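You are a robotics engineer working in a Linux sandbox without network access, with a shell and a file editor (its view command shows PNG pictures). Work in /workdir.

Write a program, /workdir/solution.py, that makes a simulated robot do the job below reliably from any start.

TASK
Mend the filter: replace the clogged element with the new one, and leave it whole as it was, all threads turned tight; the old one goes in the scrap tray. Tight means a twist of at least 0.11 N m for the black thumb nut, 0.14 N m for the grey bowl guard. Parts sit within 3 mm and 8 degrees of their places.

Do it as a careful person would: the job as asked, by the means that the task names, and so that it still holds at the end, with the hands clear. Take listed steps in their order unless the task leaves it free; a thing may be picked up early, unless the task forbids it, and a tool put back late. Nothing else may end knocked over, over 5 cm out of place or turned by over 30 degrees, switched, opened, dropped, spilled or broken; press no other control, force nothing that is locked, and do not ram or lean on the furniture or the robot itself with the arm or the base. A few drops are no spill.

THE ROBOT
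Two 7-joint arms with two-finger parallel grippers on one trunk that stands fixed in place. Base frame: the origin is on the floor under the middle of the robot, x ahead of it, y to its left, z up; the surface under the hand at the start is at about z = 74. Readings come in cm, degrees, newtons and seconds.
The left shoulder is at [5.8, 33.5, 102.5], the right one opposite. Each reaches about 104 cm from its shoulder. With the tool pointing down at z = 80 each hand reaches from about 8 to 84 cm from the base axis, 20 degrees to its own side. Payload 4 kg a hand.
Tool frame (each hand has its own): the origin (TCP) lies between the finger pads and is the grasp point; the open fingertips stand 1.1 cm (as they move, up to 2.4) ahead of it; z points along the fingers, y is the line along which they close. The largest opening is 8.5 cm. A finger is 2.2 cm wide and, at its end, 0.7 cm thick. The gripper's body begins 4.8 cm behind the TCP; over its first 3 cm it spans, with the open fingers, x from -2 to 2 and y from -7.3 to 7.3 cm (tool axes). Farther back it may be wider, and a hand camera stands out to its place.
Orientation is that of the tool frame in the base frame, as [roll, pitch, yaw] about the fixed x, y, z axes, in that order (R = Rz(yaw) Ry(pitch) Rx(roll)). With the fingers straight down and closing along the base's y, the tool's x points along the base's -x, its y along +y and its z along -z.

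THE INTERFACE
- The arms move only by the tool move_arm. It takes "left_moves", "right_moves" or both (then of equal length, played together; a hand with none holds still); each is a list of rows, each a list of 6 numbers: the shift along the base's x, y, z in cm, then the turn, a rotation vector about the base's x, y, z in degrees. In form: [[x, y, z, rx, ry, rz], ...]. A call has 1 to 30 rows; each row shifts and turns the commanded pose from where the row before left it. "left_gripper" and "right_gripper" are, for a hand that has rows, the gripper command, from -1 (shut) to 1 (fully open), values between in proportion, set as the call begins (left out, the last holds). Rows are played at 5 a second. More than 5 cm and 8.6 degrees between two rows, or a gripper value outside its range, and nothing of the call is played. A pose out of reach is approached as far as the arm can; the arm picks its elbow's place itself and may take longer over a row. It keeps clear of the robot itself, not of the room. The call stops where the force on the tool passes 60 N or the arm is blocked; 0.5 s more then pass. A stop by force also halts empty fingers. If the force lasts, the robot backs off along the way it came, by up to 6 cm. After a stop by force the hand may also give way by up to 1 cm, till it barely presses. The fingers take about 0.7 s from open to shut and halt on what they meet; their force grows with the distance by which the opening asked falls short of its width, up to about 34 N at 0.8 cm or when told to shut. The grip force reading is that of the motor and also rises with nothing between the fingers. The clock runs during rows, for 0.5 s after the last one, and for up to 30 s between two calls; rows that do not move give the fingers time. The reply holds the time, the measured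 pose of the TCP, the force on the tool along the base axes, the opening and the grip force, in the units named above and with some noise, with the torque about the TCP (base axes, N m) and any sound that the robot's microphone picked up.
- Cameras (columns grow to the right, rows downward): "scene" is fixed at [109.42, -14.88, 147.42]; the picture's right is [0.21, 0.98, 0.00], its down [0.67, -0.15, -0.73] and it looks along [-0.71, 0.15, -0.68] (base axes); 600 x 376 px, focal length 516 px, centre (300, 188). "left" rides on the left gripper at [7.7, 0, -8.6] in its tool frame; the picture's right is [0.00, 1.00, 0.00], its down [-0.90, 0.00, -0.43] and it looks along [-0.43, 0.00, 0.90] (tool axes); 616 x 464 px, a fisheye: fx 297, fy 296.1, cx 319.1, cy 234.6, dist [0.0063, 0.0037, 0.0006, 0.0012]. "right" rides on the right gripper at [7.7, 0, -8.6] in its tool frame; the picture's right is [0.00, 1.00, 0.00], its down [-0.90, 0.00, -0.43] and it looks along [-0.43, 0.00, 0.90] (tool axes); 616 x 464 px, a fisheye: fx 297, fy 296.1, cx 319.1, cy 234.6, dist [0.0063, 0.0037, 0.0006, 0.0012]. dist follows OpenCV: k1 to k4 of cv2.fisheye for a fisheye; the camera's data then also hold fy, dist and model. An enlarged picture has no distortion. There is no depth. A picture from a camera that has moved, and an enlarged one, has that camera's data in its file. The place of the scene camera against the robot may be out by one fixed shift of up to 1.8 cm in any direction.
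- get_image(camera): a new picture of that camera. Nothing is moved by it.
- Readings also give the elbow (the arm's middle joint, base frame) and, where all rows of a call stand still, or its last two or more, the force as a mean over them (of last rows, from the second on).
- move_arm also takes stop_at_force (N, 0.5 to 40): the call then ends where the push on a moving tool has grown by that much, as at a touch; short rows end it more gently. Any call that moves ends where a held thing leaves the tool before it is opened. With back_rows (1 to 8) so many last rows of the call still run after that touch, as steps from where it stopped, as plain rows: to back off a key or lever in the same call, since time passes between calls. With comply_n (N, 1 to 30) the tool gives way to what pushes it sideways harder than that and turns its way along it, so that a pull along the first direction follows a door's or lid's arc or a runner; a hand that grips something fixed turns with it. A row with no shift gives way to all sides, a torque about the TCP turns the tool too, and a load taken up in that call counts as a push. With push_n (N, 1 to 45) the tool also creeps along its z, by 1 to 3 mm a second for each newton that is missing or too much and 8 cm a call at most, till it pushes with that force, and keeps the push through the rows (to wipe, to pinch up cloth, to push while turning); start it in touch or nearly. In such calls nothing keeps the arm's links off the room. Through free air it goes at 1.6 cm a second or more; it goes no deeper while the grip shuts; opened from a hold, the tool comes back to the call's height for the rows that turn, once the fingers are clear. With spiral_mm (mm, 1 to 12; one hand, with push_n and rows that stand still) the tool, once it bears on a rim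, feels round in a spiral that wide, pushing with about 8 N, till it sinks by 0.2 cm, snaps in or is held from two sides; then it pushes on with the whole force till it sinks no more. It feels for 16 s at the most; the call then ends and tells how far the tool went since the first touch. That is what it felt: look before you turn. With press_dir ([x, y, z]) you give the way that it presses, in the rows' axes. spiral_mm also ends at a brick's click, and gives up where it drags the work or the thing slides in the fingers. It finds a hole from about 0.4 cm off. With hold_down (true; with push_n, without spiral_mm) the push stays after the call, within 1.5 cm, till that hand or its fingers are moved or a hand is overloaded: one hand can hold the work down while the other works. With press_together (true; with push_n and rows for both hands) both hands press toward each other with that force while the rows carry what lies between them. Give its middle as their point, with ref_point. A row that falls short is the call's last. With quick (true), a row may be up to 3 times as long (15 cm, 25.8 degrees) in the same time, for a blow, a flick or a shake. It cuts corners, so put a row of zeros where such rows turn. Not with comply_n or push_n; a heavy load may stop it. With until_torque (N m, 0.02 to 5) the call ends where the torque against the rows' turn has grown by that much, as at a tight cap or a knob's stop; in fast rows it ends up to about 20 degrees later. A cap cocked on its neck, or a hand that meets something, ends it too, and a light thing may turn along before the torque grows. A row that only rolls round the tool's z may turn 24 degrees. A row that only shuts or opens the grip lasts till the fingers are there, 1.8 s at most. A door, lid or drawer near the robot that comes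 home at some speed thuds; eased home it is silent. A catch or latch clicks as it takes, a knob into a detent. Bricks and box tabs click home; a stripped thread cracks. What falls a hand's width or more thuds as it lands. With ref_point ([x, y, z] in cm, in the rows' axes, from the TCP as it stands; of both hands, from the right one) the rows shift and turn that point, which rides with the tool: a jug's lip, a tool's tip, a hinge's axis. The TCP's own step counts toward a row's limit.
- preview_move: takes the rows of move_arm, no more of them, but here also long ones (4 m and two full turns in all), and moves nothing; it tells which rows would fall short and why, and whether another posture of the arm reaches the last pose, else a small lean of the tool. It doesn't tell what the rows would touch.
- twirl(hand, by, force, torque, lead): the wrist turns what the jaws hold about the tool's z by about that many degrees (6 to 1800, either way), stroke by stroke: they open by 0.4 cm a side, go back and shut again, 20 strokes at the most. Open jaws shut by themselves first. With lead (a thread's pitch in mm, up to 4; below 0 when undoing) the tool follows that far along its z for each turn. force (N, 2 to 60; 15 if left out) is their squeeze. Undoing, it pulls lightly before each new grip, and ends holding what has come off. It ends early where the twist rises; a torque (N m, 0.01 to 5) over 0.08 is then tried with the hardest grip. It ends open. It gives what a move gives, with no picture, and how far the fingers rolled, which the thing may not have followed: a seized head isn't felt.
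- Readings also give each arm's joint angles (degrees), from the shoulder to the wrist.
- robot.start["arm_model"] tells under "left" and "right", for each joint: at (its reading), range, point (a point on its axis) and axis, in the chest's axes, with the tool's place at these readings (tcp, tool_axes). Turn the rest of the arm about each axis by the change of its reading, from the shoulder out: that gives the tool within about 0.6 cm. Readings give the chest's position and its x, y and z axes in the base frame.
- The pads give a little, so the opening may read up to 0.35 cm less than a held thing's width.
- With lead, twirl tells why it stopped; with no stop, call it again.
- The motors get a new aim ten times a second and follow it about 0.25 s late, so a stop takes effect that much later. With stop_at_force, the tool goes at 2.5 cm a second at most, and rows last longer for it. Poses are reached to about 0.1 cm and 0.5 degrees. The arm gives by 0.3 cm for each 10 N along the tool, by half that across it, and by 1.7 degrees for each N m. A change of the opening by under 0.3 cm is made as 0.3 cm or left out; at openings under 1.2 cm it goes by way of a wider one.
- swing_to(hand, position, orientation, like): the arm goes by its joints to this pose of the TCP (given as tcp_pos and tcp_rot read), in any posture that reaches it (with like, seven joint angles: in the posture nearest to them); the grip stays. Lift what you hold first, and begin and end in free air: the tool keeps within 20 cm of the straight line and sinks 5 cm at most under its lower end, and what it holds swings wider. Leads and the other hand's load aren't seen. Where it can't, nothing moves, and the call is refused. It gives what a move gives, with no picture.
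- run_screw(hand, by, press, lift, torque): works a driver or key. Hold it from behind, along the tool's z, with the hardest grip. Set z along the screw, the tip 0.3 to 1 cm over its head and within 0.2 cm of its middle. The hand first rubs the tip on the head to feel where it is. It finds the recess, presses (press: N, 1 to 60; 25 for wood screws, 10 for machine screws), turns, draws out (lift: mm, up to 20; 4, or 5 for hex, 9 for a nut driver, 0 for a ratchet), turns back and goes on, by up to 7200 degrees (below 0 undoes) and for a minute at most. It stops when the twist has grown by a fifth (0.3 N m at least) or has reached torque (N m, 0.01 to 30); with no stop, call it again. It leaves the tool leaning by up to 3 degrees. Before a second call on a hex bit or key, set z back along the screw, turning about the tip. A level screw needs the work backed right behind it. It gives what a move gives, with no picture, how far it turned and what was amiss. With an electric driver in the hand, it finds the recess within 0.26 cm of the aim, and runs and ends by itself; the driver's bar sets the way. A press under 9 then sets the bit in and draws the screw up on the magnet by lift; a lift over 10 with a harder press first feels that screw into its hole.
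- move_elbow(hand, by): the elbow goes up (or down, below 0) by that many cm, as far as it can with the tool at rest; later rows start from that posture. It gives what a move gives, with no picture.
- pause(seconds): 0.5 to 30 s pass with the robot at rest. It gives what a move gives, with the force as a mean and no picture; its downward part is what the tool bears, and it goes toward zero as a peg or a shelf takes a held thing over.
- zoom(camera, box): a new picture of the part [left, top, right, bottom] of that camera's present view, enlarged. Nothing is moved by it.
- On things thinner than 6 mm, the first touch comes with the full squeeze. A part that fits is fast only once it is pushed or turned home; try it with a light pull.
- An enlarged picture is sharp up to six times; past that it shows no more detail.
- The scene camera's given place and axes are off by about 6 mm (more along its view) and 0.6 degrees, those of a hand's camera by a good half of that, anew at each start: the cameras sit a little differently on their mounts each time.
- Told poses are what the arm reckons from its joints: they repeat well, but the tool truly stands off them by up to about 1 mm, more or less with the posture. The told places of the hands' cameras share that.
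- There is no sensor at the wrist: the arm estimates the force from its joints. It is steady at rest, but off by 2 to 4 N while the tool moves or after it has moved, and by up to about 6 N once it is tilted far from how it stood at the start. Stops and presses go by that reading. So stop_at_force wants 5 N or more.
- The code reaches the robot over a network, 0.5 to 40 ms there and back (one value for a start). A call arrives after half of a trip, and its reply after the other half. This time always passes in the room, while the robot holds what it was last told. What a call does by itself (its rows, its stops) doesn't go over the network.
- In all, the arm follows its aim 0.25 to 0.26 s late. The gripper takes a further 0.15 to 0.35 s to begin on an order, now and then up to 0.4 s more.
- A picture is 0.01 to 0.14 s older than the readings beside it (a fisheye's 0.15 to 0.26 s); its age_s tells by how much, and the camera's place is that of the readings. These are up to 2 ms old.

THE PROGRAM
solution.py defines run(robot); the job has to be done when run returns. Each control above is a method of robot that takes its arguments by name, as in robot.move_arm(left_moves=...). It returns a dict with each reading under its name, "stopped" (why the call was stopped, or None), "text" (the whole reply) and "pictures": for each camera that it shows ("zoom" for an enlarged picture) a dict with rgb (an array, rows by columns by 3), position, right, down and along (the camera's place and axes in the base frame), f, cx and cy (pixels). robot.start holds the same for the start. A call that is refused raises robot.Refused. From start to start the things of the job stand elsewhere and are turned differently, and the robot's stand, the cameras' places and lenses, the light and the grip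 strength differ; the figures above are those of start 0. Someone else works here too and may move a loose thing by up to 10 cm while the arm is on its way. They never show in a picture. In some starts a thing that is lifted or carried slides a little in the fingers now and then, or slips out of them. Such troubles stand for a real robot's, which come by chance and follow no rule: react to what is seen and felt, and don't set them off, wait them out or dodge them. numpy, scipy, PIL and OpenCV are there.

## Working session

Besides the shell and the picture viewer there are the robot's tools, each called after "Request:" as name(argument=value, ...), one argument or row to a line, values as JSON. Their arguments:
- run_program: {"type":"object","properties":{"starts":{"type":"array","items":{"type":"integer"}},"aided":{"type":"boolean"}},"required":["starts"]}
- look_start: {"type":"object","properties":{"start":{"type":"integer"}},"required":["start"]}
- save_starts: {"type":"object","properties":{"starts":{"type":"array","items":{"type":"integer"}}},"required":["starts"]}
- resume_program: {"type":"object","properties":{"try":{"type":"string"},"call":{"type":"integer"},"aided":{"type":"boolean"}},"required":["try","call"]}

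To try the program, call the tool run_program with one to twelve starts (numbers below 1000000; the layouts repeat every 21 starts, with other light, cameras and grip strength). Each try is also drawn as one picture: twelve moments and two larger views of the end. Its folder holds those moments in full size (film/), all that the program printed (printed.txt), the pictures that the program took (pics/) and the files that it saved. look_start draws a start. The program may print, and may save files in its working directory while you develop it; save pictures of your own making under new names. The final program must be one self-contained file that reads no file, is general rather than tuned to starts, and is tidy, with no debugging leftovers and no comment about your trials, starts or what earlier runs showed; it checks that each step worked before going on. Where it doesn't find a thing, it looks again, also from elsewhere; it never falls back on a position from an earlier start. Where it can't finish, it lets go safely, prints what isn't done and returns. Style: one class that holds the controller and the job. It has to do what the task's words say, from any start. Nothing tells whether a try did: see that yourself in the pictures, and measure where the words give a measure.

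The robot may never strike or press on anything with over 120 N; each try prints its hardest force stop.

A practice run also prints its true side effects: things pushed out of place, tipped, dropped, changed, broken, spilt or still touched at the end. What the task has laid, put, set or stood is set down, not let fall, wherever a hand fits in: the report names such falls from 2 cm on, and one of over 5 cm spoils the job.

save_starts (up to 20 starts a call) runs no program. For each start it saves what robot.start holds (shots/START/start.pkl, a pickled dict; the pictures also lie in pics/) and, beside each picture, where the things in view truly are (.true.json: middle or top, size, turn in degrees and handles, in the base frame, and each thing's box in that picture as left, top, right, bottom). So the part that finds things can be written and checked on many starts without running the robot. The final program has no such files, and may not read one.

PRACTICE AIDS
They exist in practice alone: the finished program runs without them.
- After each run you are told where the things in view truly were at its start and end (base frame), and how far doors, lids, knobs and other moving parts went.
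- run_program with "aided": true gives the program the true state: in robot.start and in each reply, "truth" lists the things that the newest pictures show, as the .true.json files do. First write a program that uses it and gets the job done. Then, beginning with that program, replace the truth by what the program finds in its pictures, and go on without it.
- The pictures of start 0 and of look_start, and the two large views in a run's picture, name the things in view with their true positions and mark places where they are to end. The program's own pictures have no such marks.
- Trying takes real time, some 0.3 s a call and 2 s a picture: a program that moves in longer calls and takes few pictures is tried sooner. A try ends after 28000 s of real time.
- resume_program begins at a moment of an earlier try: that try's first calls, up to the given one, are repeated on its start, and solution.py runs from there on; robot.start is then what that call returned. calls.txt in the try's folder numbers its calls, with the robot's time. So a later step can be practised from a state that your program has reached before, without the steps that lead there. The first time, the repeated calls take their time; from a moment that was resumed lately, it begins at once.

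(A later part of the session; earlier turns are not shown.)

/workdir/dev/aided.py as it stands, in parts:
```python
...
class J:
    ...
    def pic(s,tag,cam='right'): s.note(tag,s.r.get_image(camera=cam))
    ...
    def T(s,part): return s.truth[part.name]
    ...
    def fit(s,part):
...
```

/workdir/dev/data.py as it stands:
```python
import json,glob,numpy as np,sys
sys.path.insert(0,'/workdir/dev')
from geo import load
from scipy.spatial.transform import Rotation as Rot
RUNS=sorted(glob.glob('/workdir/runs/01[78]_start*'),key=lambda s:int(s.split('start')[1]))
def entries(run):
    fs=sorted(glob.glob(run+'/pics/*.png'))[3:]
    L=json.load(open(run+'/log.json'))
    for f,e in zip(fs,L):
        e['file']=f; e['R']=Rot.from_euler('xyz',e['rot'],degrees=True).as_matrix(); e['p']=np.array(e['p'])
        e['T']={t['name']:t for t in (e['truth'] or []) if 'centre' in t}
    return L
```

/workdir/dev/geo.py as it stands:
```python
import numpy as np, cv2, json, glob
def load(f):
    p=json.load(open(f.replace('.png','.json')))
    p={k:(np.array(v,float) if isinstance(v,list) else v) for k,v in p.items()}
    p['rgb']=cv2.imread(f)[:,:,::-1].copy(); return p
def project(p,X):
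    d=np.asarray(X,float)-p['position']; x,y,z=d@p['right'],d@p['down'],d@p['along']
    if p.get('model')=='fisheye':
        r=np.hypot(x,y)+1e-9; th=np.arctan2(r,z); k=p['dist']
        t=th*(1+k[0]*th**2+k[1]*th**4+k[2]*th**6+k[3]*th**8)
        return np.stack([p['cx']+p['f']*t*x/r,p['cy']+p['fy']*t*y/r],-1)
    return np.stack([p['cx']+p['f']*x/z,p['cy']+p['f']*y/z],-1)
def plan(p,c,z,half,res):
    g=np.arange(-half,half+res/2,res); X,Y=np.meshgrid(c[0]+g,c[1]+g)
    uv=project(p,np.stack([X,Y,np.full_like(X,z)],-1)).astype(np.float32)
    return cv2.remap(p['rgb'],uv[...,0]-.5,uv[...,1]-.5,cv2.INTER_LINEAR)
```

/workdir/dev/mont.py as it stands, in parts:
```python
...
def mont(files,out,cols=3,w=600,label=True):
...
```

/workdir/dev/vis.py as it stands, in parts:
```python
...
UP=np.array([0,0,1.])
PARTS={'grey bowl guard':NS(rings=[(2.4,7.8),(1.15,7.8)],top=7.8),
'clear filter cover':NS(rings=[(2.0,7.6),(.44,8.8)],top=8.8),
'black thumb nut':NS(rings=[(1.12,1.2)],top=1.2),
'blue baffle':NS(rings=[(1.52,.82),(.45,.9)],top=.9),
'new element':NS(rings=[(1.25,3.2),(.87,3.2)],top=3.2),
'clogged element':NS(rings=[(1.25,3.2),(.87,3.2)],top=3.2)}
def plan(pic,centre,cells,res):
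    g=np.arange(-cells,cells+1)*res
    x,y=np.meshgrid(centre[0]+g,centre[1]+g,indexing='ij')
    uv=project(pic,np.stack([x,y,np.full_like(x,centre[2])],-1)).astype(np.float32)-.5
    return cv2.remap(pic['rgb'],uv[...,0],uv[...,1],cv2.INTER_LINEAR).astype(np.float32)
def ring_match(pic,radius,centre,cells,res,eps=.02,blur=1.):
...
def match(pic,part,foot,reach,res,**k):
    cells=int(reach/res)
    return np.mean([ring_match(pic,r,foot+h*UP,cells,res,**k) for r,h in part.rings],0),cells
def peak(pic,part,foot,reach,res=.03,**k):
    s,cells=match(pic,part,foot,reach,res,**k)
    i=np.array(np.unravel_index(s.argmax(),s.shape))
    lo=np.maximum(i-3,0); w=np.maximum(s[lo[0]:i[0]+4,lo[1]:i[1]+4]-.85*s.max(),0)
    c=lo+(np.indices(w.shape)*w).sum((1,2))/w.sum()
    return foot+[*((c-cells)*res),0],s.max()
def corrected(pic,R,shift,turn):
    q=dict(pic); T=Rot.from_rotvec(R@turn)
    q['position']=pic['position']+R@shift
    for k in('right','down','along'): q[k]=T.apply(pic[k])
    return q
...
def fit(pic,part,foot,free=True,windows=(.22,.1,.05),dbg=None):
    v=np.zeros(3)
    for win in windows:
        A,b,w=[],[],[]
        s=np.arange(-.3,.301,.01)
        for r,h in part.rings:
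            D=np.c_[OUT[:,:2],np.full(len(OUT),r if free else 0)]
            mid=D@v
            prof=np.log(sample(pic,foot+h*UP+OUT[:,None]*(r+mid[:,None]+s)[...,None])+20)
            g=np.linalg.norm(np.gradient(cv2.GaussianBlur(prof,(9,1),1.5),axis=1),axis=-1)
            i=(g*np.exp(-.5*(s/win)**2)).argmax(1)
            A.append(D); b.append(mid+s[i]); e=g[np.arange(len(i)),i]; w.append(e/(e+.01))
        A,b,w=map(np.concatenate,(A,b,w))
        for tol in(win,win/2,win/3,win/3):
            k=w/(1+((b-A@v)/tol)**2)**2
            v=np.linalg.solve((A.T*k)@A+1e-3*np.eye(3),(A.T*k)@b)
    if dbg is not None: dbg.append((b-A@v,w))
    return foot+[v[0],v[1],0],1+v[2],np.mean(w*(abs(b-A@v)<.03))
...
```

```bash
cd /workdir; grep held runs/018_start9/printed.txt runs/018_start6/printed.txt | cut -c1-140; cat > dev/t2.py <<'E'
import sys,pickle,time; sys.path.insert(0,'dev')
from data import *; from vis import *
np.set_printoptions(precision=2,suppress=True,linewidth=220)
CAL=pickle.load(open('dev/cal.pkl','rb'))
for kind in('on','fitted','near'):
  for name,P in PARTS.items():
    rows=[]
    for run in RUNS:
        xy,sh,tu=CAL[run]; L=entries(run); F=np.array(L[0]['T']['grey bowl guard']['centre'][:2])
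        for e in L:
            if e['tag']==kind+' '+name and name in e['T']:
                t=e['T'][name]; p=corrected(load(e['file']),e['R'],sh,tu)
                foot=np.array([*(np.array(t['centre'][:2])+xy-F),t['foot_top_z'][0]])
                f,s=peak(p,P,foot,1.0,.06); f2,k,q=fit(p,P,f)
                f3,_,q3=fit(p,P,f,False)
                rows.append([*(e['R'].T@(f2-foot))[:2],*(e['R'].T@(f3-foot))[:2],k,s,q,q3])
    if rows:
        rows=np.array(rows); print(kind,name,len(rows),'\n  mean',np.round(rows.mean(0),3).tolist(),'\n  sd',rows.std(0),'min',rows.min(0)[4:],'max|xy|',abs(rows).max(0)[:4])
E
python3 dev/t2.py
```

```text
runs/018_start9/printed.txt:  held grey bowl guard lifted t 103.4 off [-0.34 -0.01  0.05] tilt 3 w 4.76
runs/018_start9/printed.txt:  held grey bowl guard over table t 107.1 off [-0.27  0.01  0.03] tilt 3 w 4.76
runs/018_start9/printed.txt:  held clear filter cover lifted t 121.0 off [ 0.08  0.08 -0.04] tilt 0 w 3.96
runs/018_start9/printed.txt:  held clear filter cover over table t 125.2 off [ 0.16  0.   -0.07] tilt 0 w 3.96
runs/018_start9/printed.txt:  held black thumb nut lifted t 271.8 off [-0.25 -0.06  0.19] tilt 0 w 2.24
runs/018_start9/printed.txt:  held black thumb nut over table t 275.4 off [-0.23  0.    0.18] tilt 0 w 2.24
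runs/018_start9/printed.txt:  held blue baffle lifted t 286.8 off [-0.   -0.01  0.03] tilt 0 w 3.08
runs/018_start9/printed.txt:  held blue baffle over table t 290.4 off [-0.03 -0.03 -0.05] tilt 0 w 3.08
runs/018_start9/printed.txt:  held clogged element lifted t 305.8 off [ 0.02  0.03 -0.03] tilt 0 w 2.48
runs/018_start9/printed.txt:  held clogged element over table t 310.7 off [-0.01  0.01 -0.08] tilt 0 w 2.48
runs/018_start6/printed.txt:  held grey bowl guard lifted t 80.2 off [-0.12 -0.04 -0.  ] tilt 0 w 4.77
runs/018_start6/printed.txt:  held grey bowl guard over table t 84.5 off [-0.14  0.06 -0.03] tilt 0 w 4.77
runs/018_start6/printed.txt:  held clear filter cover lifted t 98.7 off [-0.    0.03 -0.01] tilt 1 w 4.01
runs/018_start6/printed.txt:  held clear filter cover over table t 102.4 off [-0.07 -0.01 -0.04] tilt 1 w 4.01
runs/018_start6/printed.txt:  held black thumb nut lifted t 241.6 off [-0.13  0.02 -0.01] tilt 0 w 2.24
runs/018_start6/printed.txt:  held black thumb nut over table t 245.0 off [-0.04  0.02  0.05] tilt 1 w 2.24
runs/018_start6/printed.txt:  held blue baffle lifted t 258.9 off [ 0.08 -0.02 -0.06] tilt 0 w 3.04
runs/018_start6/printed.txt:  held blue baffle over table t 262.1 off [ 0.14 -0.02 -0.04] tilt 0 w 3.04
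runs/018_start6/printed.txt:  held clogged element lifted t 276.9 off [-0.02 -0.01  0.11] tilt 0 w 2.43
runs/018_start6/printed.txt:  held clogged element over table t 281.3 off [ 0.09 -0.01  0.09] tilt 0 w 2.43
runs/018_start6/printed.txt:  held new element gripped t 297.6 off [ 0.04 -0.01  0.09] tilt 0 w 2.49
runs/018_start6/printed.txt:  held new element over filter t 301.1 off [0.02 0.06 0.06] tilt 0 w 2.49
runs/018_start6/printed.txt:  held blue baffle gripped t 317.6 off [ 0.02 -0.03 -0.07] tilt 0 w 3.0
runs/018_start6/printed.txt:  held blue baffle over filter t 321.1 off [-0.04 -0.05 -0.  ] tilt 0 w 3.0
runs/018_start6/printed.txt:  held black thumb nut gripped t 335.2 off [-0.04 -0.03 -0.03] tilt 0 w 2.2
runs/018_start6/printed.txt:  held black thumb nut over filter t 338.4 off [-0.02 -0.07 -0.02] tilt 0 w 2.2
runs/018_start6/printed.txt:  held clear filter cover gripped t 469.9 off [ 0.09 -0.05  0.01] tilt 0 w 3.95
runs/018_start6/printed.txt:  held clear filter cover over filter t 473.8 off [ 0.02 -0.06  0.05] tilt 0 w 3.95
runs/018_start6/printed.txt:  held grey bowl guard gripped t 493.4 off [-0.08 -0.    0.02] tilt 0 w 4.77
runs/018_start6/printed.txt:  held grey bowl guard over filter t 497.7 off [-0.04 -0.07  0.13] tilt 0 w 4.77
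on grey bowl guard 14 
  mean [0.005, -0.005, 0.007, -0.005, 1.001, 0.848, 0.669, 0.666] 
  sd [0.03 0.02 0.03 0.02 0.   0.02 0.04 0.04] min [0.99 0.82 0.61 0.57] max|xy| [0.06 0.04 0.06 0.04]
on clear filter cover 13 
  mean [0.049, -0.004, 0.044, -0.006, 0.994, 0.741, 0.593, 0.586] 
  sd [0.04 0.04 0.04 0.04 0.   0.03 0.03 0.04] min [0.99 0.7  0.54 0.52] max|xy| [0.11 0.1  0.11 0.1 ]
on black thumb nut 13 
  mean [-0.028, -0.004, -0.037, -0.004, 1.009, 0.93, 0.95, 0.838] 
  sd [0.03 0.02 0.03 0.02 0.   0.02 0.01 0.04] min [1.01 0.89 0.92 0.74] max|xy| [0.08 0.03 0.09 0.03]
on blue baffle 13 
  mean [-0.105, 0.004, -0.141, 0.004, 1.003, 0.749, 0.686, 0.492] 
  sd [0.06 0.02 0.05 0.02 0.02 0.02 0.13 0.02] min [0.98 0.73 0.54 0.44] max|xy| [0.21 0.03 0.22 0.04]
on clogged element 13 
  mean [-0.038, -0.009, -0.026, -0.014, 0.994, 0.754, 0.651, 0.632] 
  sd [0.05 0.06 0.05 0.05 0.01 0.01 0.05 0.05] min [0.98 0.74 0.52 0.54] max|xy| [0.09 0.1  0.1  0.09]
fitted grey bowl guard 12 
  mean [-0.026, 0.013, -0.023, 0.013, 0.999, 0.879, 0.709, 0.703] 
  sd [0.03 0.02 0.03 0.01 0.   0.01 0.07 0.07] min [0.99 0.85 0.61 0.59] max|xy| [0.07 0.03 0.07 0.03]
fitted clear filter cover 12 
  mean [0.062, -0.023, 0.055, -0.022, 0.993, 0.734, 0.586, 0.582] 
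  sd [0.04 0.04 0.04 0.04 0.   0.03 0.02 0.03] min [0.99 0.67 0.55 0.54] max|xy| [0.14 0.07 0.13 0.07]
fitted black thumb nut 12 
  mean [0.005, 0.001, -0.004, 0.001, 1.009, 0.928, 0.955, 0.856] 
  sd [0.02 0.01 0.02 0.01 0.   0.02 0.01 0.03] min [1.01 0.9  0.92 0.79] max|xy| [0.04 0.03 0.04 0.03]
fitted blue baffle 12 
  mean [-0.126, -0.013, -0.15, -0.013, 0.991, 0.77, 0.63, 0.532] 
  sd [0.04 0.04 0.03 0.04 0.01 0.03 0.07 0.04] min [0.98 0.72 0.55 0.49] max|xy| [0.2  0.1  0.22 0.11]
fitted new element 12 
  mean [-0.018, -0.004, -0.012, -0.005, 0.993, 0.811, 0.639, 0.601] 
  sd [0.05 0.03 0.04 0.04 0.01 0.07 0.06 0.06] min [0.98 0.7  0.47 0.46] max|xy| [0.11 0.08 0.1  0.08]
near grey bowl guard 12 
  mean [-0.021, -0.015, -0.024, -0.018, 1.004, 0.927, 0.636, 0.653] 
  sd [0.03 0.06 0.03 0.07 0.01 0.02 0.08 0.08] min [0.99 0.86 0.5  0.52] max|xy| [0.07 0.19 0.07 0.24]
near clear filter cover 12 
  mean [0.049, 0.004, 0.044, 0.006, 0.995, 0.805, 0.582, 0.594] 
  sd [0.04 0.03 0.04 0.04 0.   0.03 0.03 0.04] min [0.99 0.74 0.53 0.52] max|xy| [0.15 0.06 0.13 0.06]
near black thumb nut 12 
  mean [-0.038, -0.017, -0.049, -0.017, 1.01, 0.96, 0.948, 0.822] 
  sd [0.03 0.05 0.04 0.05 0.   0.01 0.01 0.03] min [1.01 0.95 0.92 0.76] max|xy| [0.11 0.07 0.12 0.07]
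near blue baffle 12 
  mean [-0.061, 0.021, -0.103, 0.027, 1.028, 0.953, 0.759, 0.599] 
  sd [0.04 0.05 0.04 0.05 0.   0.02 0.02 0.02] min [1.02 0.91 0.72 0.56] max|xy| [0.13 0.09 0.18 0.11]
near new element 16 
  mean [-0.025, -0.007, -0.018, -0.013, 0.991, 0.958, 0.636, 0.603] 
  sd [0.06 0.03 0.06 0.03 0.01 0.02 0.12 0.1 ] min [0.98 0.92 0.46 0.44] max|xy| [0.16 0.07 0.14 0.08]
```

```bash
cd /workdir; python3 - <<'E'
import re
s=open('dev/vis.py').read()
s=s.replace("rings=[(2.4,7.8),(1.15,7.8)]","rings=[(2.4,7.8),(-1.15,7.8)]").replace("rings=[(1.52,.82),(.45,.9)]","rings=[(1.55,.8)]").replace("(.87,3.2)","(-.87,3.2)").replace("(1.12,1.2)","(1.13,1.2)").replace("ring_match(pic,r,foot","ring_match(pic,abs(r),foot")
s=s.replace("""    v=np.zeros(3)
    for win""","""    v=np.zeros(3); away=foot-pic['position']; a=np.arctan2(away[1],away[0])+np.linspace(-1.85,1.85,75); OUT=np.stack([np.cos(a),np.sin(a),0*a],-1)
    for win""")
open('dev/vis.py','w').write(s)
E
python3 dev/t1.py; python3 dev/t2.py
```

```text
_start0 [ 0.03 -0.08] [0.52 0.04 0.1 ] [ 0.23 -0.52 -0.  ] [-0.02  0.01  0.    0.   -0.01 -0.02  0.01 -0.01  0.02  0.02  0.02 -0.01] [0.83 0.82 0.77 0.83 0.83 0.91 0.76 0.85] 0.09
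_start1 [-0.16 -0.04] [0.24 0.11 0.31] [ 0.01 -0.76 -0.01] [-0.03  0.05  0.   -0.   -0.06 -0.    0.01  0.03  0.01  0.02 -0.02 -0.03] [0.82 0.92 0.81 0.79 0.87 0.93 0.82 0.75] 0.02
_start2 [-0.05  0.15] [ 0.13  0.01 -0.14] [-0.31 -0.38 -0.01] [ 0.   -0.01 -0.   -0.01 -0.01  0.01  0.02  0.    0.01 -0.02  0.02 -0.02] [0.85 0.9  0.82 0.84 0.86 0.88 0.8  0.85] 0.02
_start3 [-0.07 -0.  ] [ 0.44 -0.35 -0.33] [ 0.01 -0.19  0.04] [-0.01 -0.    0.    0.01 -0.01 -0.    0.   -0.    0.    0.    0.01 -0.02] [0.84 0.93 0.81 0.73 0.86 0.93 0.83 0.81] 0.02
_start5 [ 0.08 -0.1 ] [-0.12 -0.15 -0.24] [ 0.12 -0.76  0.03] [-0.02 -0.    0.   -0.   -0.   -0.    0.01 -0.02 -0.    0.02  0.03 -0.01] [0.83 0.9  0.85 0.75 0.87 0.94 0.83 0.79] 0.02
_start6 [-0.    0.18] [ 0.36  0.19 -0.65] [ 0.18 -0.48 -0.02] [-0.03  0.02 -0.01  0.01 -0.02 -0.02 -0.01 -0.    0.02  0.03  0.   -0.01] [0.78 0.87 0.71 0.83 0.82 0.9  0.74 0.75] 0.02
_start7 [0.07 0.14] [ 0.47  0.01 -1.05] [ 0.2  -0.29  0.  ] [-0.   -0.01 -0.01 -0.01  0.01 -0.05  0.01 -0.02  0.04  0.01  0.02  0.01] [0.67 0.81 0.54 0.74 0.75 0.88 0.66 0.81] 0.02
_start8 [0.08 0.14] [ 0.15 -0.   -0.45] [ 0.19 -0.17 -0.  ] [ 0.01  0.01 -0.02 -0.02 -0.   -0.02  0.01 -0.    0.02 -0.01  0.    0.02] [0.73 0.83 0.79 0.81 0.81 0.9  0.82 0.85] 0.02
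_start9 [-0.18  0.23] [ 0.68 -0.06 -1.11] [-0.14 -0.67  0.01] [-0.02 -0.   -0.01  0.   -0.01 -0.01  0.01 -0.    0.    0.    0.02 -0.01] [0.64 0.88 0.57 0.87 0.68 0.89 0.58 0.91] 0.02
start10 [-0.09  0.08] [-0.38  0.21  0.04] [-0.1  -0.13 -0.03] [ 0.    0.   -0.   -0.   -0.    0.    0.    0.   -0.01 -0.   -0.    0.  ] [0.85 0.9  0.79 0.89 0.86 0.93 0.8  0.9 ] 0.02
start11 [0.12 0.07] [-0.22 -0.02 -0.11] [ 0.05 -0.27  0.  ] [-0.02  0.    0.01  0.01 -0.01  0.01 -0.01 -0.    0.01  0.01  0.   -0.03] [0.86 0.89 0.85 0.76 0.9  0.93 0.86 0.8 ] 0.02
start13 [ 0.13 -0.13] [ 0.13 -0.07 -0.24] [-0.04 -0.61  0.02] [-0.02  0.02 -0.04 -0.   -0.03 -0.01  0.01  0.01  0.02  0.01  0.    0.01] [0.83 0.82 0.84 0.83 0.86 0.94 0.76 0.8 ] 0.02
start17 [ 0.09 -0.01] [0.07 0.02 0.14] [ 0.05 -0.77 -0.  ] [-0.01  0.01  0.02 -0.01 -0.01 -0.02  0.02 -0.01  0.01  0.01  0.02 -0.01] [0.8  0.92 0.82 0.77 0.85 0.95 0.81 0.84] 0.02
start19 [-0.1   0.02] [-0.1  -0.32 -0.12] [-0.26 -0.4   0.05] [-0.05  0.03  0.03  0.04 -0.05  0.01 -0.02  0.04 -0.03  0.03 -0.02 -0.02] [0.85 0.86 0.88 0.82 0.84 0.88 0.87 0.81] 0.02
on grey bowl guard 14 
  mean [0.003, -0.009, 0.0, -0.006, 1.002, 0.844, 0.794, 0.813] 
  sd [0.03 0.02 0.03 0.02 0.   0.02 0.05 0.04] min [0.99 0.82 0.68 0.68] max|xy| [0.08 0.03 0.07 0.03]
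on clear filter cover 13 
  mean [-0.025, -0.016, 0.027, -0.015, 0.975, 0.743, 0.655, 0.544] 
  sd [0.05 0.04 0.07 0.04 0.01 0.03 0.07 0.03] min [0.96 0.7  0.53 0.48] max|xy| [0.09 0.14 0.11 0.14]
on black thumb nut 13 
  mean [-0.036, -0.009, -0.024, -0.009, 0.992, 0.928, 0.94, 0.969] 
  sd [0.03 0.01 0.03 0.01 0.   0.02 0.01 0.01] min [0.99 0.89 0.92 0.94] max|xy| [0.08 0.03 0.08 0.03]
on blue baffle 13 
  mean [-0.059, -0.004, -0.081, -0.005, 1.011, 0.939, 0.938, 0.919] 
  sd [0.04 0.02 0.04 0.02 0.   0.01 0.02 0.04] min [1.01 0.9  0.89 0.83] max|xy| [0.13 0.03 0.16 0.03]
on clogged element 13 
  mean [-0.041, -0.024, -0.032, -0.023, 0.988, 0.758, 0.841, 0.772] 
  sd [0.05 0.05 0.05 0.05 0.   0.01 0.03 0.05] min [0.98 0.74 0.77 0.69] max|xy| [0.1  0.1  0.1  0.09]
fitted grey bowl guard 12 
  mean [-0.025, 0.015, -0.024, 0.018, 1.0, 0.878, 0.855, 0.848] 
  sd [0.03 0.02 0.03 0.02 0.01 0.02 0.04 0.05] min [0.99 0.85 0.81 0.7 ] max|xy| [0.07 0.04 0.07 0.04]
fitted clear filter cover 12 
  mean [-0.009, -0.03, 0.055, -0.027, 0.975, 0.742, 0.625, 0.524] 
  sd [0.05 0.04 0.07 0.04 0.   0.02 0.08 0.03] min [0.97 0.69 0.51 0.47] max|xy| [0.1  0.07 0.15 0.07]
fitted black thumb nut 12 
  mean [0.004, 0.006, 0.011, 0.006, 0.995, 0.927, 0.955, 0.968] 
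  sd [0.02 0.01 0.02 0.02 0.   0.01 0.01 0.01] min [0.99 0.9  0.94 0.95] max|xy| [0.03 0.04 0.04 0.04]
fitted blue baffle 12 
  mean [-0.058, -0.019, -0.077, -0.019, 1.01, 0.934, 0.952, 0.942] 
  sd [0.03 0.04 0.03 0.04 0.   0.01 0.   0.01] min [1.01 0.91 0.94 0.92] max|xy| [0.13 0.12 0.14 0.12]
fitted new element 12 
  mean [-0.03, -0.008, -0.021, -0.011, 0.987, 0.81, 0.765, 0.712] 
  sd [0.04 0.04 0.04 0.04 0.   0.07 0.04 0.07] min [0.98 0.69 0.69 0.6 ] max|xy| [0.11 0.09 0.1  0.09]
near grey bowl guard 12 
  mean [-0.029, -0.018, -0.027, -0.022, 1.003, 0.925, 0.797, 0.796] 
  sd [0.04 0.06 0.04 0.07 0.01 0.03 0.05 0.09] min [0.99 0.83 0.72 0.52] max|xy| [0.09 0.2  0.09 0.25]
near clear filter cover 12 
  mean [-0.008, -0.002, 0.025, -0.001, 0.981, 0.806, 0.667, 0.594] 
  sd [0.03 0.03 0.04 0.03 0.   0.03 0.06 0.1 ] min [0.97 0.74 0.53 0.48] max|xy| [0.06 0.06 0.08 0.06]
near black thumb nut 12 
  mean [-0.041, -0.022, -0.036, -0.022, 0.996, 0.959, 0.952, 0.969] 
  sd [0.04 0.05 0.04 0.05 0.   0.   0.01 0.01] min [0.99 0.95 0.94 0.95] max|xy| [0.1  0.09 0.11 0.09]
near blue baffle 12 
  mean [-0.057, 0.017, -0.085, 0.018, 1.014, 0.977, 0.947, 0.918] 
  sd [0.03 0.05 0.04 0.05 0.   0.01 0.   0.03] min [1.01 0.97 0.94 0.85] max|xy| [0.11 0.09 0.14 0.09]
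near new element 16 
  mean [-0.033, -0.009, -0.032, -0.012, 0.988, 0.961, 0.837, 0.822] 
  sd [0.06 0.03 0.06 0.03 0.   0.02 0.05 0.05] min [0.98 0.92 0.76 0.74] max|xy| [0.16 0.07 0.16 0.07]
```

```bash
cd /workdir; sed -i 's/rings=\[(2.4,7.8),(-1.15,7.8)\]/rings=[(2.38,7.8),(-1.14,7.8)]/; s/(2.0,7.6),(.44,8.8)/(1.95,7.6),(.43,8.8)/; s/(1.55,.8)/(1.55,.74)/; s/(1.25,3.2),(-.87,3.2)/(1.23,3.2),(-.86,3.2)/g; s/(1.13,1.2)/(1.12,1.17)/' dev/vis.py; python3 dev/t1.py | cut -c1-70; python3 dev/t2.py | grep -A1 -E "^(on|near)" | grep -v "^--" | paste - - 
cat > dev/t3.py <<'E'
import sys,pickle,time; sys.path.insert(0,'dev')
from data import *; from vis import *
np.set_printoptions(precision=2,suppress=True,linewidth=220)
CAL=pickle.load(open('dev/cal.pkl','rb'))
def tint(pic,part,foot,cells,res):
    r0,r1,h=part.face; n=int(r1/res)+1
    im=plan(pic,foot+h*UP,cells+n,res); x,y=np.mgrid[-n:n+1,-n:n+1]; d=np.hypot(x,y)*res
    k=((d>=r0)&(d<=r1)).astype(np.float32)
    return cv2.filter2D(im,-1,k/k.sum())[n:-n,n:-n]
PARTS['grey bowl guard'].face=(1.4,2.1,7.8);PARTS['clear filter cover'].face=(.9,1.7,7.6);PARTS['black thumb nut'].face=(.45,.9,1.2);PARTS['blue baffle'].face=(.6,1.3,.9);PARTS['new element'].face=(.92,1.18,3.2)
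for name,P in PARTS.items():
    print(name)
    for run in RUNS:
        xy,sh,tu=CAL[run]; L=entries(run); F=np.array(L[0]['T']['grey bowl guard']['centre'][:2]); o=[]
        for e in L:
            if (e['tag']=='far '+name or (e['tag'] in('survey',) and name in('new element','grey bowl guard'))) and name in e['T']:
                t=e['T'][name]; p=corrected(load(e['file']),e['R'],sh,tu)
                foot=np.array([*(np.array(t['centre'][:2])+xy-F),t['foot_top_z'][0]])
                t0=time.time(); s,c=match(p,P,foot,22,.12,eps=.04,blur=.8); col=tint(p,P,foot,c,.12)
                m=s[c-4:c+5,c-4:c+5]; i=np.array(np.unravel_index(m.argmax(),m.shape))+c-4; true=m.max()
                s2=s.copy(); s2[c-10:c+11,c-10:c+11]=0; j=np.unravel_index(s2.argmax(),s2.shape)
                o.append('%s %.2f %s | %.2f %s %s'%(e['tag'][:3],true,col[tuple(i)].astype(int),s2.max(),((np.array(j)-c)*.12).round(),col[j].astype(int)))
        print('  ',run[-2:],'   '.join(o[:2]),round(time.time()-t0,2))
E
python3 dev/t3.py
```

```text
_start0 [ 0.03 -0.08] [0.42 0.04 0.19] [ 0.21 -0.37 -0.  ] [-0.02  0.0
_start1 [-0.16 -0.04] [0.14 0.11 0.4 ] [ 0.01 -0.62 -0.01] [-0.02  0.0
_start2 [-0.05  0.15] [ 0.06  0.   -0.06] [-0.34 -0.29 -0.01] [ 0.   -
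_start3 [-0.07 -0.  ] [ 0.34 -0.35 -0.24] [ 0.01 -0.05  0.04] [-0.01 -
_start5 [ 0.08 -0.1 ] [-0.22 -0.15 -0.15] [ 0.13 -0.62  0.03] [-0.02 -
_start6 [-0.    0.18] [ 0.25  0.18 -0.56] [ 0.18 -0.32 -0.02] [-0.02  
_start7 [0.07 0.14] [ 0.37  0.01 -0.95] [ 0.19 -0.15  0.  ] [ 0.   -0.
_start8 [0.08 0.14] [ 0.05 -0.   -0.35] [ 0.19 -0.01 -0.  ] [ 0.02  0.
_start9 [-0.18  0.22] [ 0.56 -0.05 -1.02] [-0.14 -0.47  0.01] [-0.01 -
start10 [-0.09  0.08] [-0.48  0.2   0.14] [-0.11 -0.   -0.03] [ 0.    
start11 [0.12 0.07] [-0.32 -0.02 -0.01] [ 0.05 -0.14  0.  ] [-0.01  0.
start13 [ 0.13 -0.13] [ 0.04 -0.07 -0.15] [-0.03 -0.47  0.01] [-0.01  
start17 [ 0.09 -0.01] [-0.03  0.02  0.23] [ 0.05 -0.63 -0.  ] [-0.01  
start19 [-0.1   0.02] [-0.2  -0.32 -0.03] [-0.26 -0.26  0.05] [-0.04  
on grey bowl guard 14 	  mean [0.008, -0.008, 0.008, -0.007, 1.0, 0.844, 0.787, 0.811] 
on clear filter cover 13 	  mean [-0.014, -0.016, -0.006, -0.016, 0.993, 0.732, 0.653, 0.652] 
on black thumb nut 13 	  mean [-0.052, -0.009, -0.045, -0.009, 0.995, 0.932, 0.938, 0.965] 
on blue baffle 13 	  mean [-0.091, -0.004, -0.105, -0.004, 1.008, 0.935, 0.939, 0.935] 
on clogged element 13 	  mean [-0.046, -0.024, -0.044, -0.023, 0.995, 0.757, 0.819, 0.819] 
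near grey bowl guard 12 	  mean [-0.027, -0.017, -0.029, -0.021, 1.002, 0.925, 0.789, 0.787] 
near clear filter cover 12 	  mean [-0.004, -0.002, -0.005, -0.002, 1.0, 0.782, 0.676, 0.661] 
near black thumb nut 12 	  mean [-0.056, -0.022, -0.055, -0.022, 1.0, 0.96, 0.957, 0.956] 
near blue baffle 12 	  mean [-0.089, 0.017, -0.109, 0.017, 1.01, 0.976, 0.947, 0.94] 
near new element 16 	  mean [-0.034, -0.009, -0.033, -0.01, 0.993, 0.959, 0.826, 0.816] 
grey bowl guard
   t0 sur 0.92 [125 100  82] | 0.44 [-4. -2.] [78 50 34]   far 0.84 [74 60 50] | 0.35 [-9.  4.] [145  42  28] 0.11
   t1 sur 0.76 [174 151 144] | 0.39 [-5. -0.] [108  74  61]   far 0.86 [118 102 101] | 0.42 [-2.  6.] [245 184 133] 0.12
   t2 sur 0.81 [168 129 108] | 0.40 [-16.  -5.] [254 193 128]   far 0.89 [99 84 79] | 0.38 [-0.  1.] [121  78  57] 0.12
   t3 sur 0.72 [190 161 142] | 0.41 [ -9. -12.] [248 190 113]   far 0.87 [138 115 103] | 0.46 [19. -7.] [156 120  96] 0.13
   t5 sur 0.77 [181 151 131] | 0.43 [-5.  0.] [110  70  51]   far 0.90 [128 109 101] | 0.43 [ 5. 10.] [187 154 125] 0.12
   t6 sur 0.77 [137 116 102] | 0.48 [-5.  0.] [85 57 43]   far 0.81 [103  84  77] | 0.46 [11. -8.] [93 61 41] 0.11
   t7 sur 0.66 [142 131 122] | 0.35 [13. -2.] [90 69 54]   far 0.86 [87 82 79] | 0.42 [-1.  7.] [203 160 124] 0.1
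   t8 sur 0.81 [178 158 145] | 0.39 [14.  5.] [113  77  56]   far 0.87 [116 105 103] | 0.35 [-0.  1.] [130  95  75] 0.12
   t9 sur 0.84 [145 120 106] | 0.45 [-4. -1.] [82 55 42] 0.11
   10 sur 0.82 [151 127 114] | 0.42 [-1.  4.] [226 137  61]   far 0.91 [85 77 74] | 0.40 [-0.  1.] [95 68 53] 0.11
   11 sur 0.74 [181 154 139] | 0.42 [-5. -0.] [121  81  62]   far 0.91 [128 112 108] | 0.35 [-0.  1.] [138  98  75] 0.11
   13 sur 0.76 [149 127 113] | 0.38 [14. -2.] [101  69  51]   far 0.89 [101  89  85] | 0.47 [16. 15.] [99 72 54] 0.11
   17 sur 0.81 [144 122 109] | 0.47 [-5.  2.] [81 54 43]   far 0.87 [101  91  86] | 0.37 [-7.  9.] [195  77  60] 0.11
   19 sur 0.83 [167 140 127] | 0.39 [ 6. 15.] [120  88  67] 0.12
clear filter cover
   t0 far 0.67 [136  87  50] | 0.40 [-3. 11.] [139  60  41] 0.11
   t1 far 0.65 [181 129  87] | 0.41 [11. 15.] [111  83  66] 0.1
   t2 far 0.69 [177 112  69] | 0.66 [20. 11.] [78 49 44] 0.1
   t3 far 0.63 [216 146  88] | 0.55 [ 1. 13.] [174  75  53] 0.11
   t5 far 0.62 [225 152  89] | 0.58 [7. 7.] [174  80  56] 0.11
   t6 far 0.66 [177 120  74] | 0.48 [12.  2.] [82 62 51] 0.12
   t7 far 0.70 [154 115  81] | 0.43 [14. 20.] [114  96  80] 0.12
   t8 far 0.69 [200 144  93] | 0.46 [ 1. 11.] [177  80  58] 0.11
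   t9  0.11
   10 far 0.68 [172 119  77] | 0.56 [20. 11.] [82 56 52] 0.11
   11 far 0.69 [198 137  86] | 0.52 [ 1. 11.] [179  81  59] 0.1
   13 far 0.68 [178 121  76] | 0.48 [ 1. 11.] [165  74  54] 0.1
   17 far 0.67 [182 126  78] | 0.44 [18. -2.] [107  76  57] 0.1
   19  0.11
black thumb nut
   t0 far 0.96 [30 20 14] | 0.58 [7. 8.] [55 50 50] 0.08
   t1 far 0.96 [52 32 29] | 0.63 [6. 9.] [253 253 252] 0.08
   t2 far 0.96 [37 22 17] | 0.63 [ 1. 11.] [252 250 245] 0.08
   t3 far 0.95 [55 32 26] | 0.66 [ 7. 11.] [251 246 229] 0.07
   t5 far 0.97 [44 26 21] | 0.73 [-4.  5.] [254 210 152] 0.08
   t6 far 0.96 [38 24 19] | 0.86 [ 13. -13.] [57 31 16] 0.07
   t7 far 0.97 [29 21 17] | 0.87 [ 1. 16.] [43 25 14] 0.08
   t8 far 0.97 [51 33 29] | 0.62 [6. 9.] [253 251 249] 0.08
   t9  0.08
   10 far 0.97 [37 26 23] | 0.60 [-19.  10.] [161  38  28] 0.08
   11 far 0.97 [53 32 27] | 0.65 [6. 9.] [253 251 248] 0.08
   13 far 0.96 [43 26 22] | 0.64 [7. 9.] [244 239 237] 0.08
   17 far 0.96 [41 27 23] | 0.65 [8. 7.] [243 234 213] 0.08
   19  0.08
blue baffle
   t0 far 0.97 [ 55  79 108] | 0.72 [-20.   4.] [61 30 13] 0.08
   t1 far 0.97 [ 87 114 164] | 0.94 [-3. 12.] [111  67  41] 0.07
   t2 far 0.96 [ 67  92 129] | 0.85 [14. -3.] [152  97  44] 0.08
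   t3 far 0.96 [ 95 125 167] | 0.81 [-18.   8.] [101  52  27] 0.08
   t5 far 0.96 [ 97 119 156] | 0.84 [ 14. -21.] [101  62  34] 0.07
   t6 far 0.95 [ 65  85 117] | 0.90 [-12.   3.] [74 43 24] 0.07
   t7 far 0.97 [ 54  78 112] | 0.71 [20.  6.] [102  90  75] 0.07
   t8 far 0.97 [ 87 116 161] | 0.68 [20.  6.] [152 132 114] 0.08
   t9  0.08
   10 far 0.97 [ 58  90 135] | 0.89 [13. -3.] [151  94  46] 0.08
   11 far 0.97 [ 93 118 163] | 0.67 [20.  7.] [148 127 111] 0.08
   13 far 0.97 [ 77  98 135] | 0.69 [20.  6.] [145 124 106] 0.08
   17 far 0.96 [ 82 102 133] | 0.62 [ 17. -19.] [134 108  84] 0.08
   19  0.08
new element
   t0 sur 0.96 [240 198 153] | 0.62 [-7. 10.] [221 179 136]   far 0.93 [208 168 133] | 0.89 [-10.   3.] [118  60  22] 0.1
   t1 sur 0.71 [232 209 186] | 0.62 [-20.  12.] [240 218 204]   far 0.93 [240 219 197] | 0.78 [-15.  -6.] [101  55  26] 0.11
   t2 sur 0.94 [253 225 172] | 0.59 [-7. -7.] [230 206 178]   far 0.94 [189 142 109] | 0.92 [-21.  -5.] [150  84  52] 0.11
   t3 sur 0.91 [253 244 220] | 0.58 [-1. 17.] [240 216 183]   far 0.95 [253 236 202] | 0.83 [-7.  7.] [194 124  72] 0.1
   t5 sur 0.85 [251 228 201] | 0.60 [-6. 20.] [239 208 171]   far 0.94 [252 223 183] | 0.88 [-11.   9.] [131  67  26] 0.11
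   t6 sur 0.89 [218 182 149] | 0.63 [10. 17.] [150 118  97]   far 0.95 [189 152 120] | 0.83 [-16. -11.] [93 58 39] 0.11
   t7 sur 0.72 [233 197 157] | 0.53 [-16.   4.] [190 151 115]   far 0.94 [214 194 168] | 0.47 [4. 9.] [76 63 52] 0.11
   t8 sur 0.10 [173 148 127] | 0.53 [-16.   7.] [242 214 169]   far 0.91 [221 194 163] | 0.62 [12.  8.] [95 73 58] 0.12
   t9 sur 0.94 [245 215 177] | 0.62 [-11.   8.] [230 178 133]   far 0.89 [227 197 172] | 0.67 [-8. -3.] [77 52 37] 0.12
   10 sur 0.94 [248 218 175] | 0.57 [-12.  -7.] [211 195 180]   far 0.94 [242 201 165] | 0.74 [-11. -15.] [120  69  33] 0.1
   11 sur 0.76 [238 214 189] | 0.63 [-12.  13.] [241 218 200]   far 0.95 [233 211 183] | 0.86 [-8. -3.] [100  54  24] 0.11
   13 sur 0.79 [219 192 167] | 0.61 [-16.  18.] [215 182 148]   far 0.94 [244 220 187] | 0.80 [-11.   0.] [111  58  25] 0.12
   17 sur 0.89 [220 194 161] | 0.56 [-9. -2.] [194 157 125]   far 0.94 [180 146 115] | 0.90 [ -7. -19.] [128  85  59] 0.11
   19 sur 0.91 [244 224 200] | 0.58 [ 1. -9.] [228 207 191] 0.12
clogged element
   t0  0.12
   t1  0.12
   t2  0.13
   t3  0.13
   t5  0.13
   t6  0.14
   t7  0.14
   t8  0.14
   t9  0.14
   10  0.15
   11  0.15
   13  0.15
   17  0.16
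   19  0.16
```

```bash
cd /workdir; sed -i 's/(1.55,.74)/(1.56,.84)/; s/(1.12,1.17)/(1.12,1.21)/' dev/vis.py; sed -i 's/86.6/86.56/; s/78.8/78.76/' dev/t1.py; python3 dev/t1.py >/dev/null; python3 dev/t2.py | grep -A1 -E "^(on|near)" | grep -v "^--" | paste - - 
cat > dev/t4.py <<'E'
import sys,pickle,time; sys.path.insert(0,'dev')
from data import *; from vis import *; from mont import mont
CAL=pickle.load(open('dev/cal.pkl','rb'))
ims=[]
for run in RUNS[:14]:
    xy,sh,tu=CAL[run]; L=entries(run); free=0; red=0; seen=0
    for e in L:
        if e['tag'] in('survey','round'):
            p=corrected(load(e['file']),e['R'],sh,tu)
            im=cv2.GaussianBlur(plan(p,[*xy,74],140,.25),(0,0),.7)+1; r,g,b=im.transpose(2,0,1)
            free=free+((b<.56*r)&(g>.45*r)&(g>1.3*b)&(r>130))
            red=red+((g<.42*r)&(b>.6*g)&(r>90))
            if e['tag']=='survey': base=im
    o=np.dstack([np.minimum(red,5)*50*0,np.minimum(free,1)*120+free*25,np.minimum(red,5)*50]).astype(np.uint8)
    ims+=[np.ascontiguousarray(base[::-1,::-1,::-1]).clip(0,255).astype(np.uint8),np.ascontiguousarray(o[::-1,::-1])]
mont(ims,'pics/m.png',8,240)
E
python3 dev/t4.py
```

```text
on grey bowl guard 14 	  mean [0.033, -0.008, 0.041, -0.01, 0.997, 0.844, 0.792, 0.784] 
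on clear filter cover 13 	  mean [0.014, -0.015, 0.029, -0.014, 0.991, 0.737, 0.673, 0.664] 
on black thumb nut 13 	  mean [-0.008, -0.008, 0.007, -0.009, 0.989, 0.927, 0.94, 0.973] 
on blue baffle 13 	  mean [-0.017, -0.003, -0.002, -0.003, 0.992, 0.913, 0.94, 0.936] 
on clogged element 13 	  mean [-0.027, -0.023, -0.022, -0.022, 0.992, 0.758, 0.826, 0.811] 
near grey bowl guard 12 	  mean [-0.004, -0.017, 0.001, -0.022, 0.998, 0.925, 0.79, 0.763] 
near clear filter cover 12 	  mean [0.02, -0.002, 0.022, -0.002, 0.998, 0.791, 0.685, 0.682] 
near black thumb nut 12 	  mean [-0.009, -0.021, -0.0, -0.021, 0.993, 0.959, 0.959, 0.972] 
near blue baffle 12 	  mean [-0.007, 0.017, 0.006, 0.017, 0.993, 0.972, 0.947, 0.947] 
near new element 16 	  mean [-0.012, -0.009, -0.012, -0.011, 0.989, 0.96, 0.829, 0.815] 
```

View /workdir/pics/m.png

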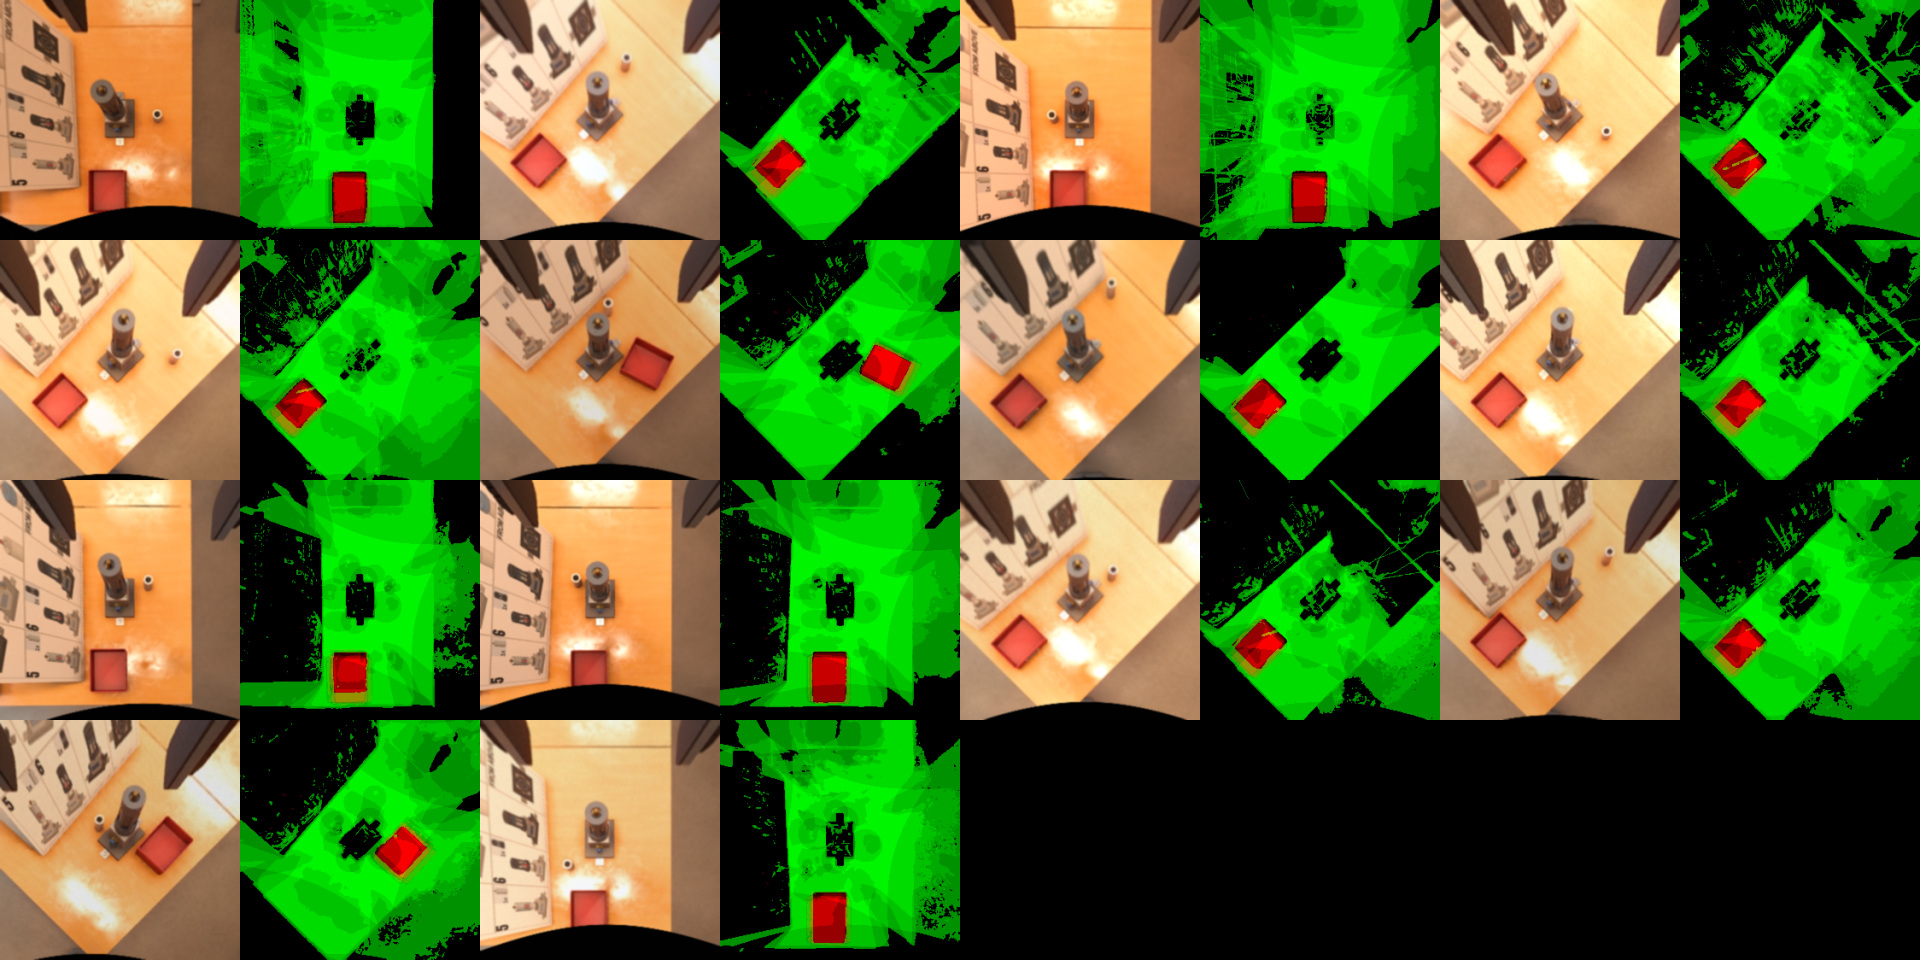

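```bash
cd /workdir; cat > dev/t4.py <<'E'
import sys,pickle,time; sys.path.insert(0,'dev')
from data import *; from vis import *; from mont import mont
from scipy import ndimage as ni
CAL=pickle.load(open('dev/cal.pkl','rb'))
ims=[]
for run in RUNS[:14]:
    xy,sh,tu=CAL[run]; L=entries(run); D=[]; red=0
    for e in L:
        if e['tag'] in('survey','round'):
            p=corrected(load(e['file']),e['R'],sh,tu)
            im=cv2.GaussianBlur(plan(p,[*xy,74],140,.25),(0,0),.7)+1; r,g,b=im.transpose(2,0,1)
            d=(r-b)*(g>.44*r); D.append(d/np.percentile(d[70:210,70:210],80))
    D=np.sort(D,0)
    free=D[-1]>.7
    free=ni.binary_opening(ni.binary_closing(free,iterations=2),iterations=3)
    ims+=[cv2.applyColorMap((D[-1][::-1,::-1]*200).clip(0,255).astype(np.uint8),cv2.COLORMAP_JET),np.dstack([free[::-1,::-1]*255]*3).astype(np.uint8)]
mont(ims,'pics/m.png',8,240)
E
python3 dev/t4.py
```

```text
(no output)
```

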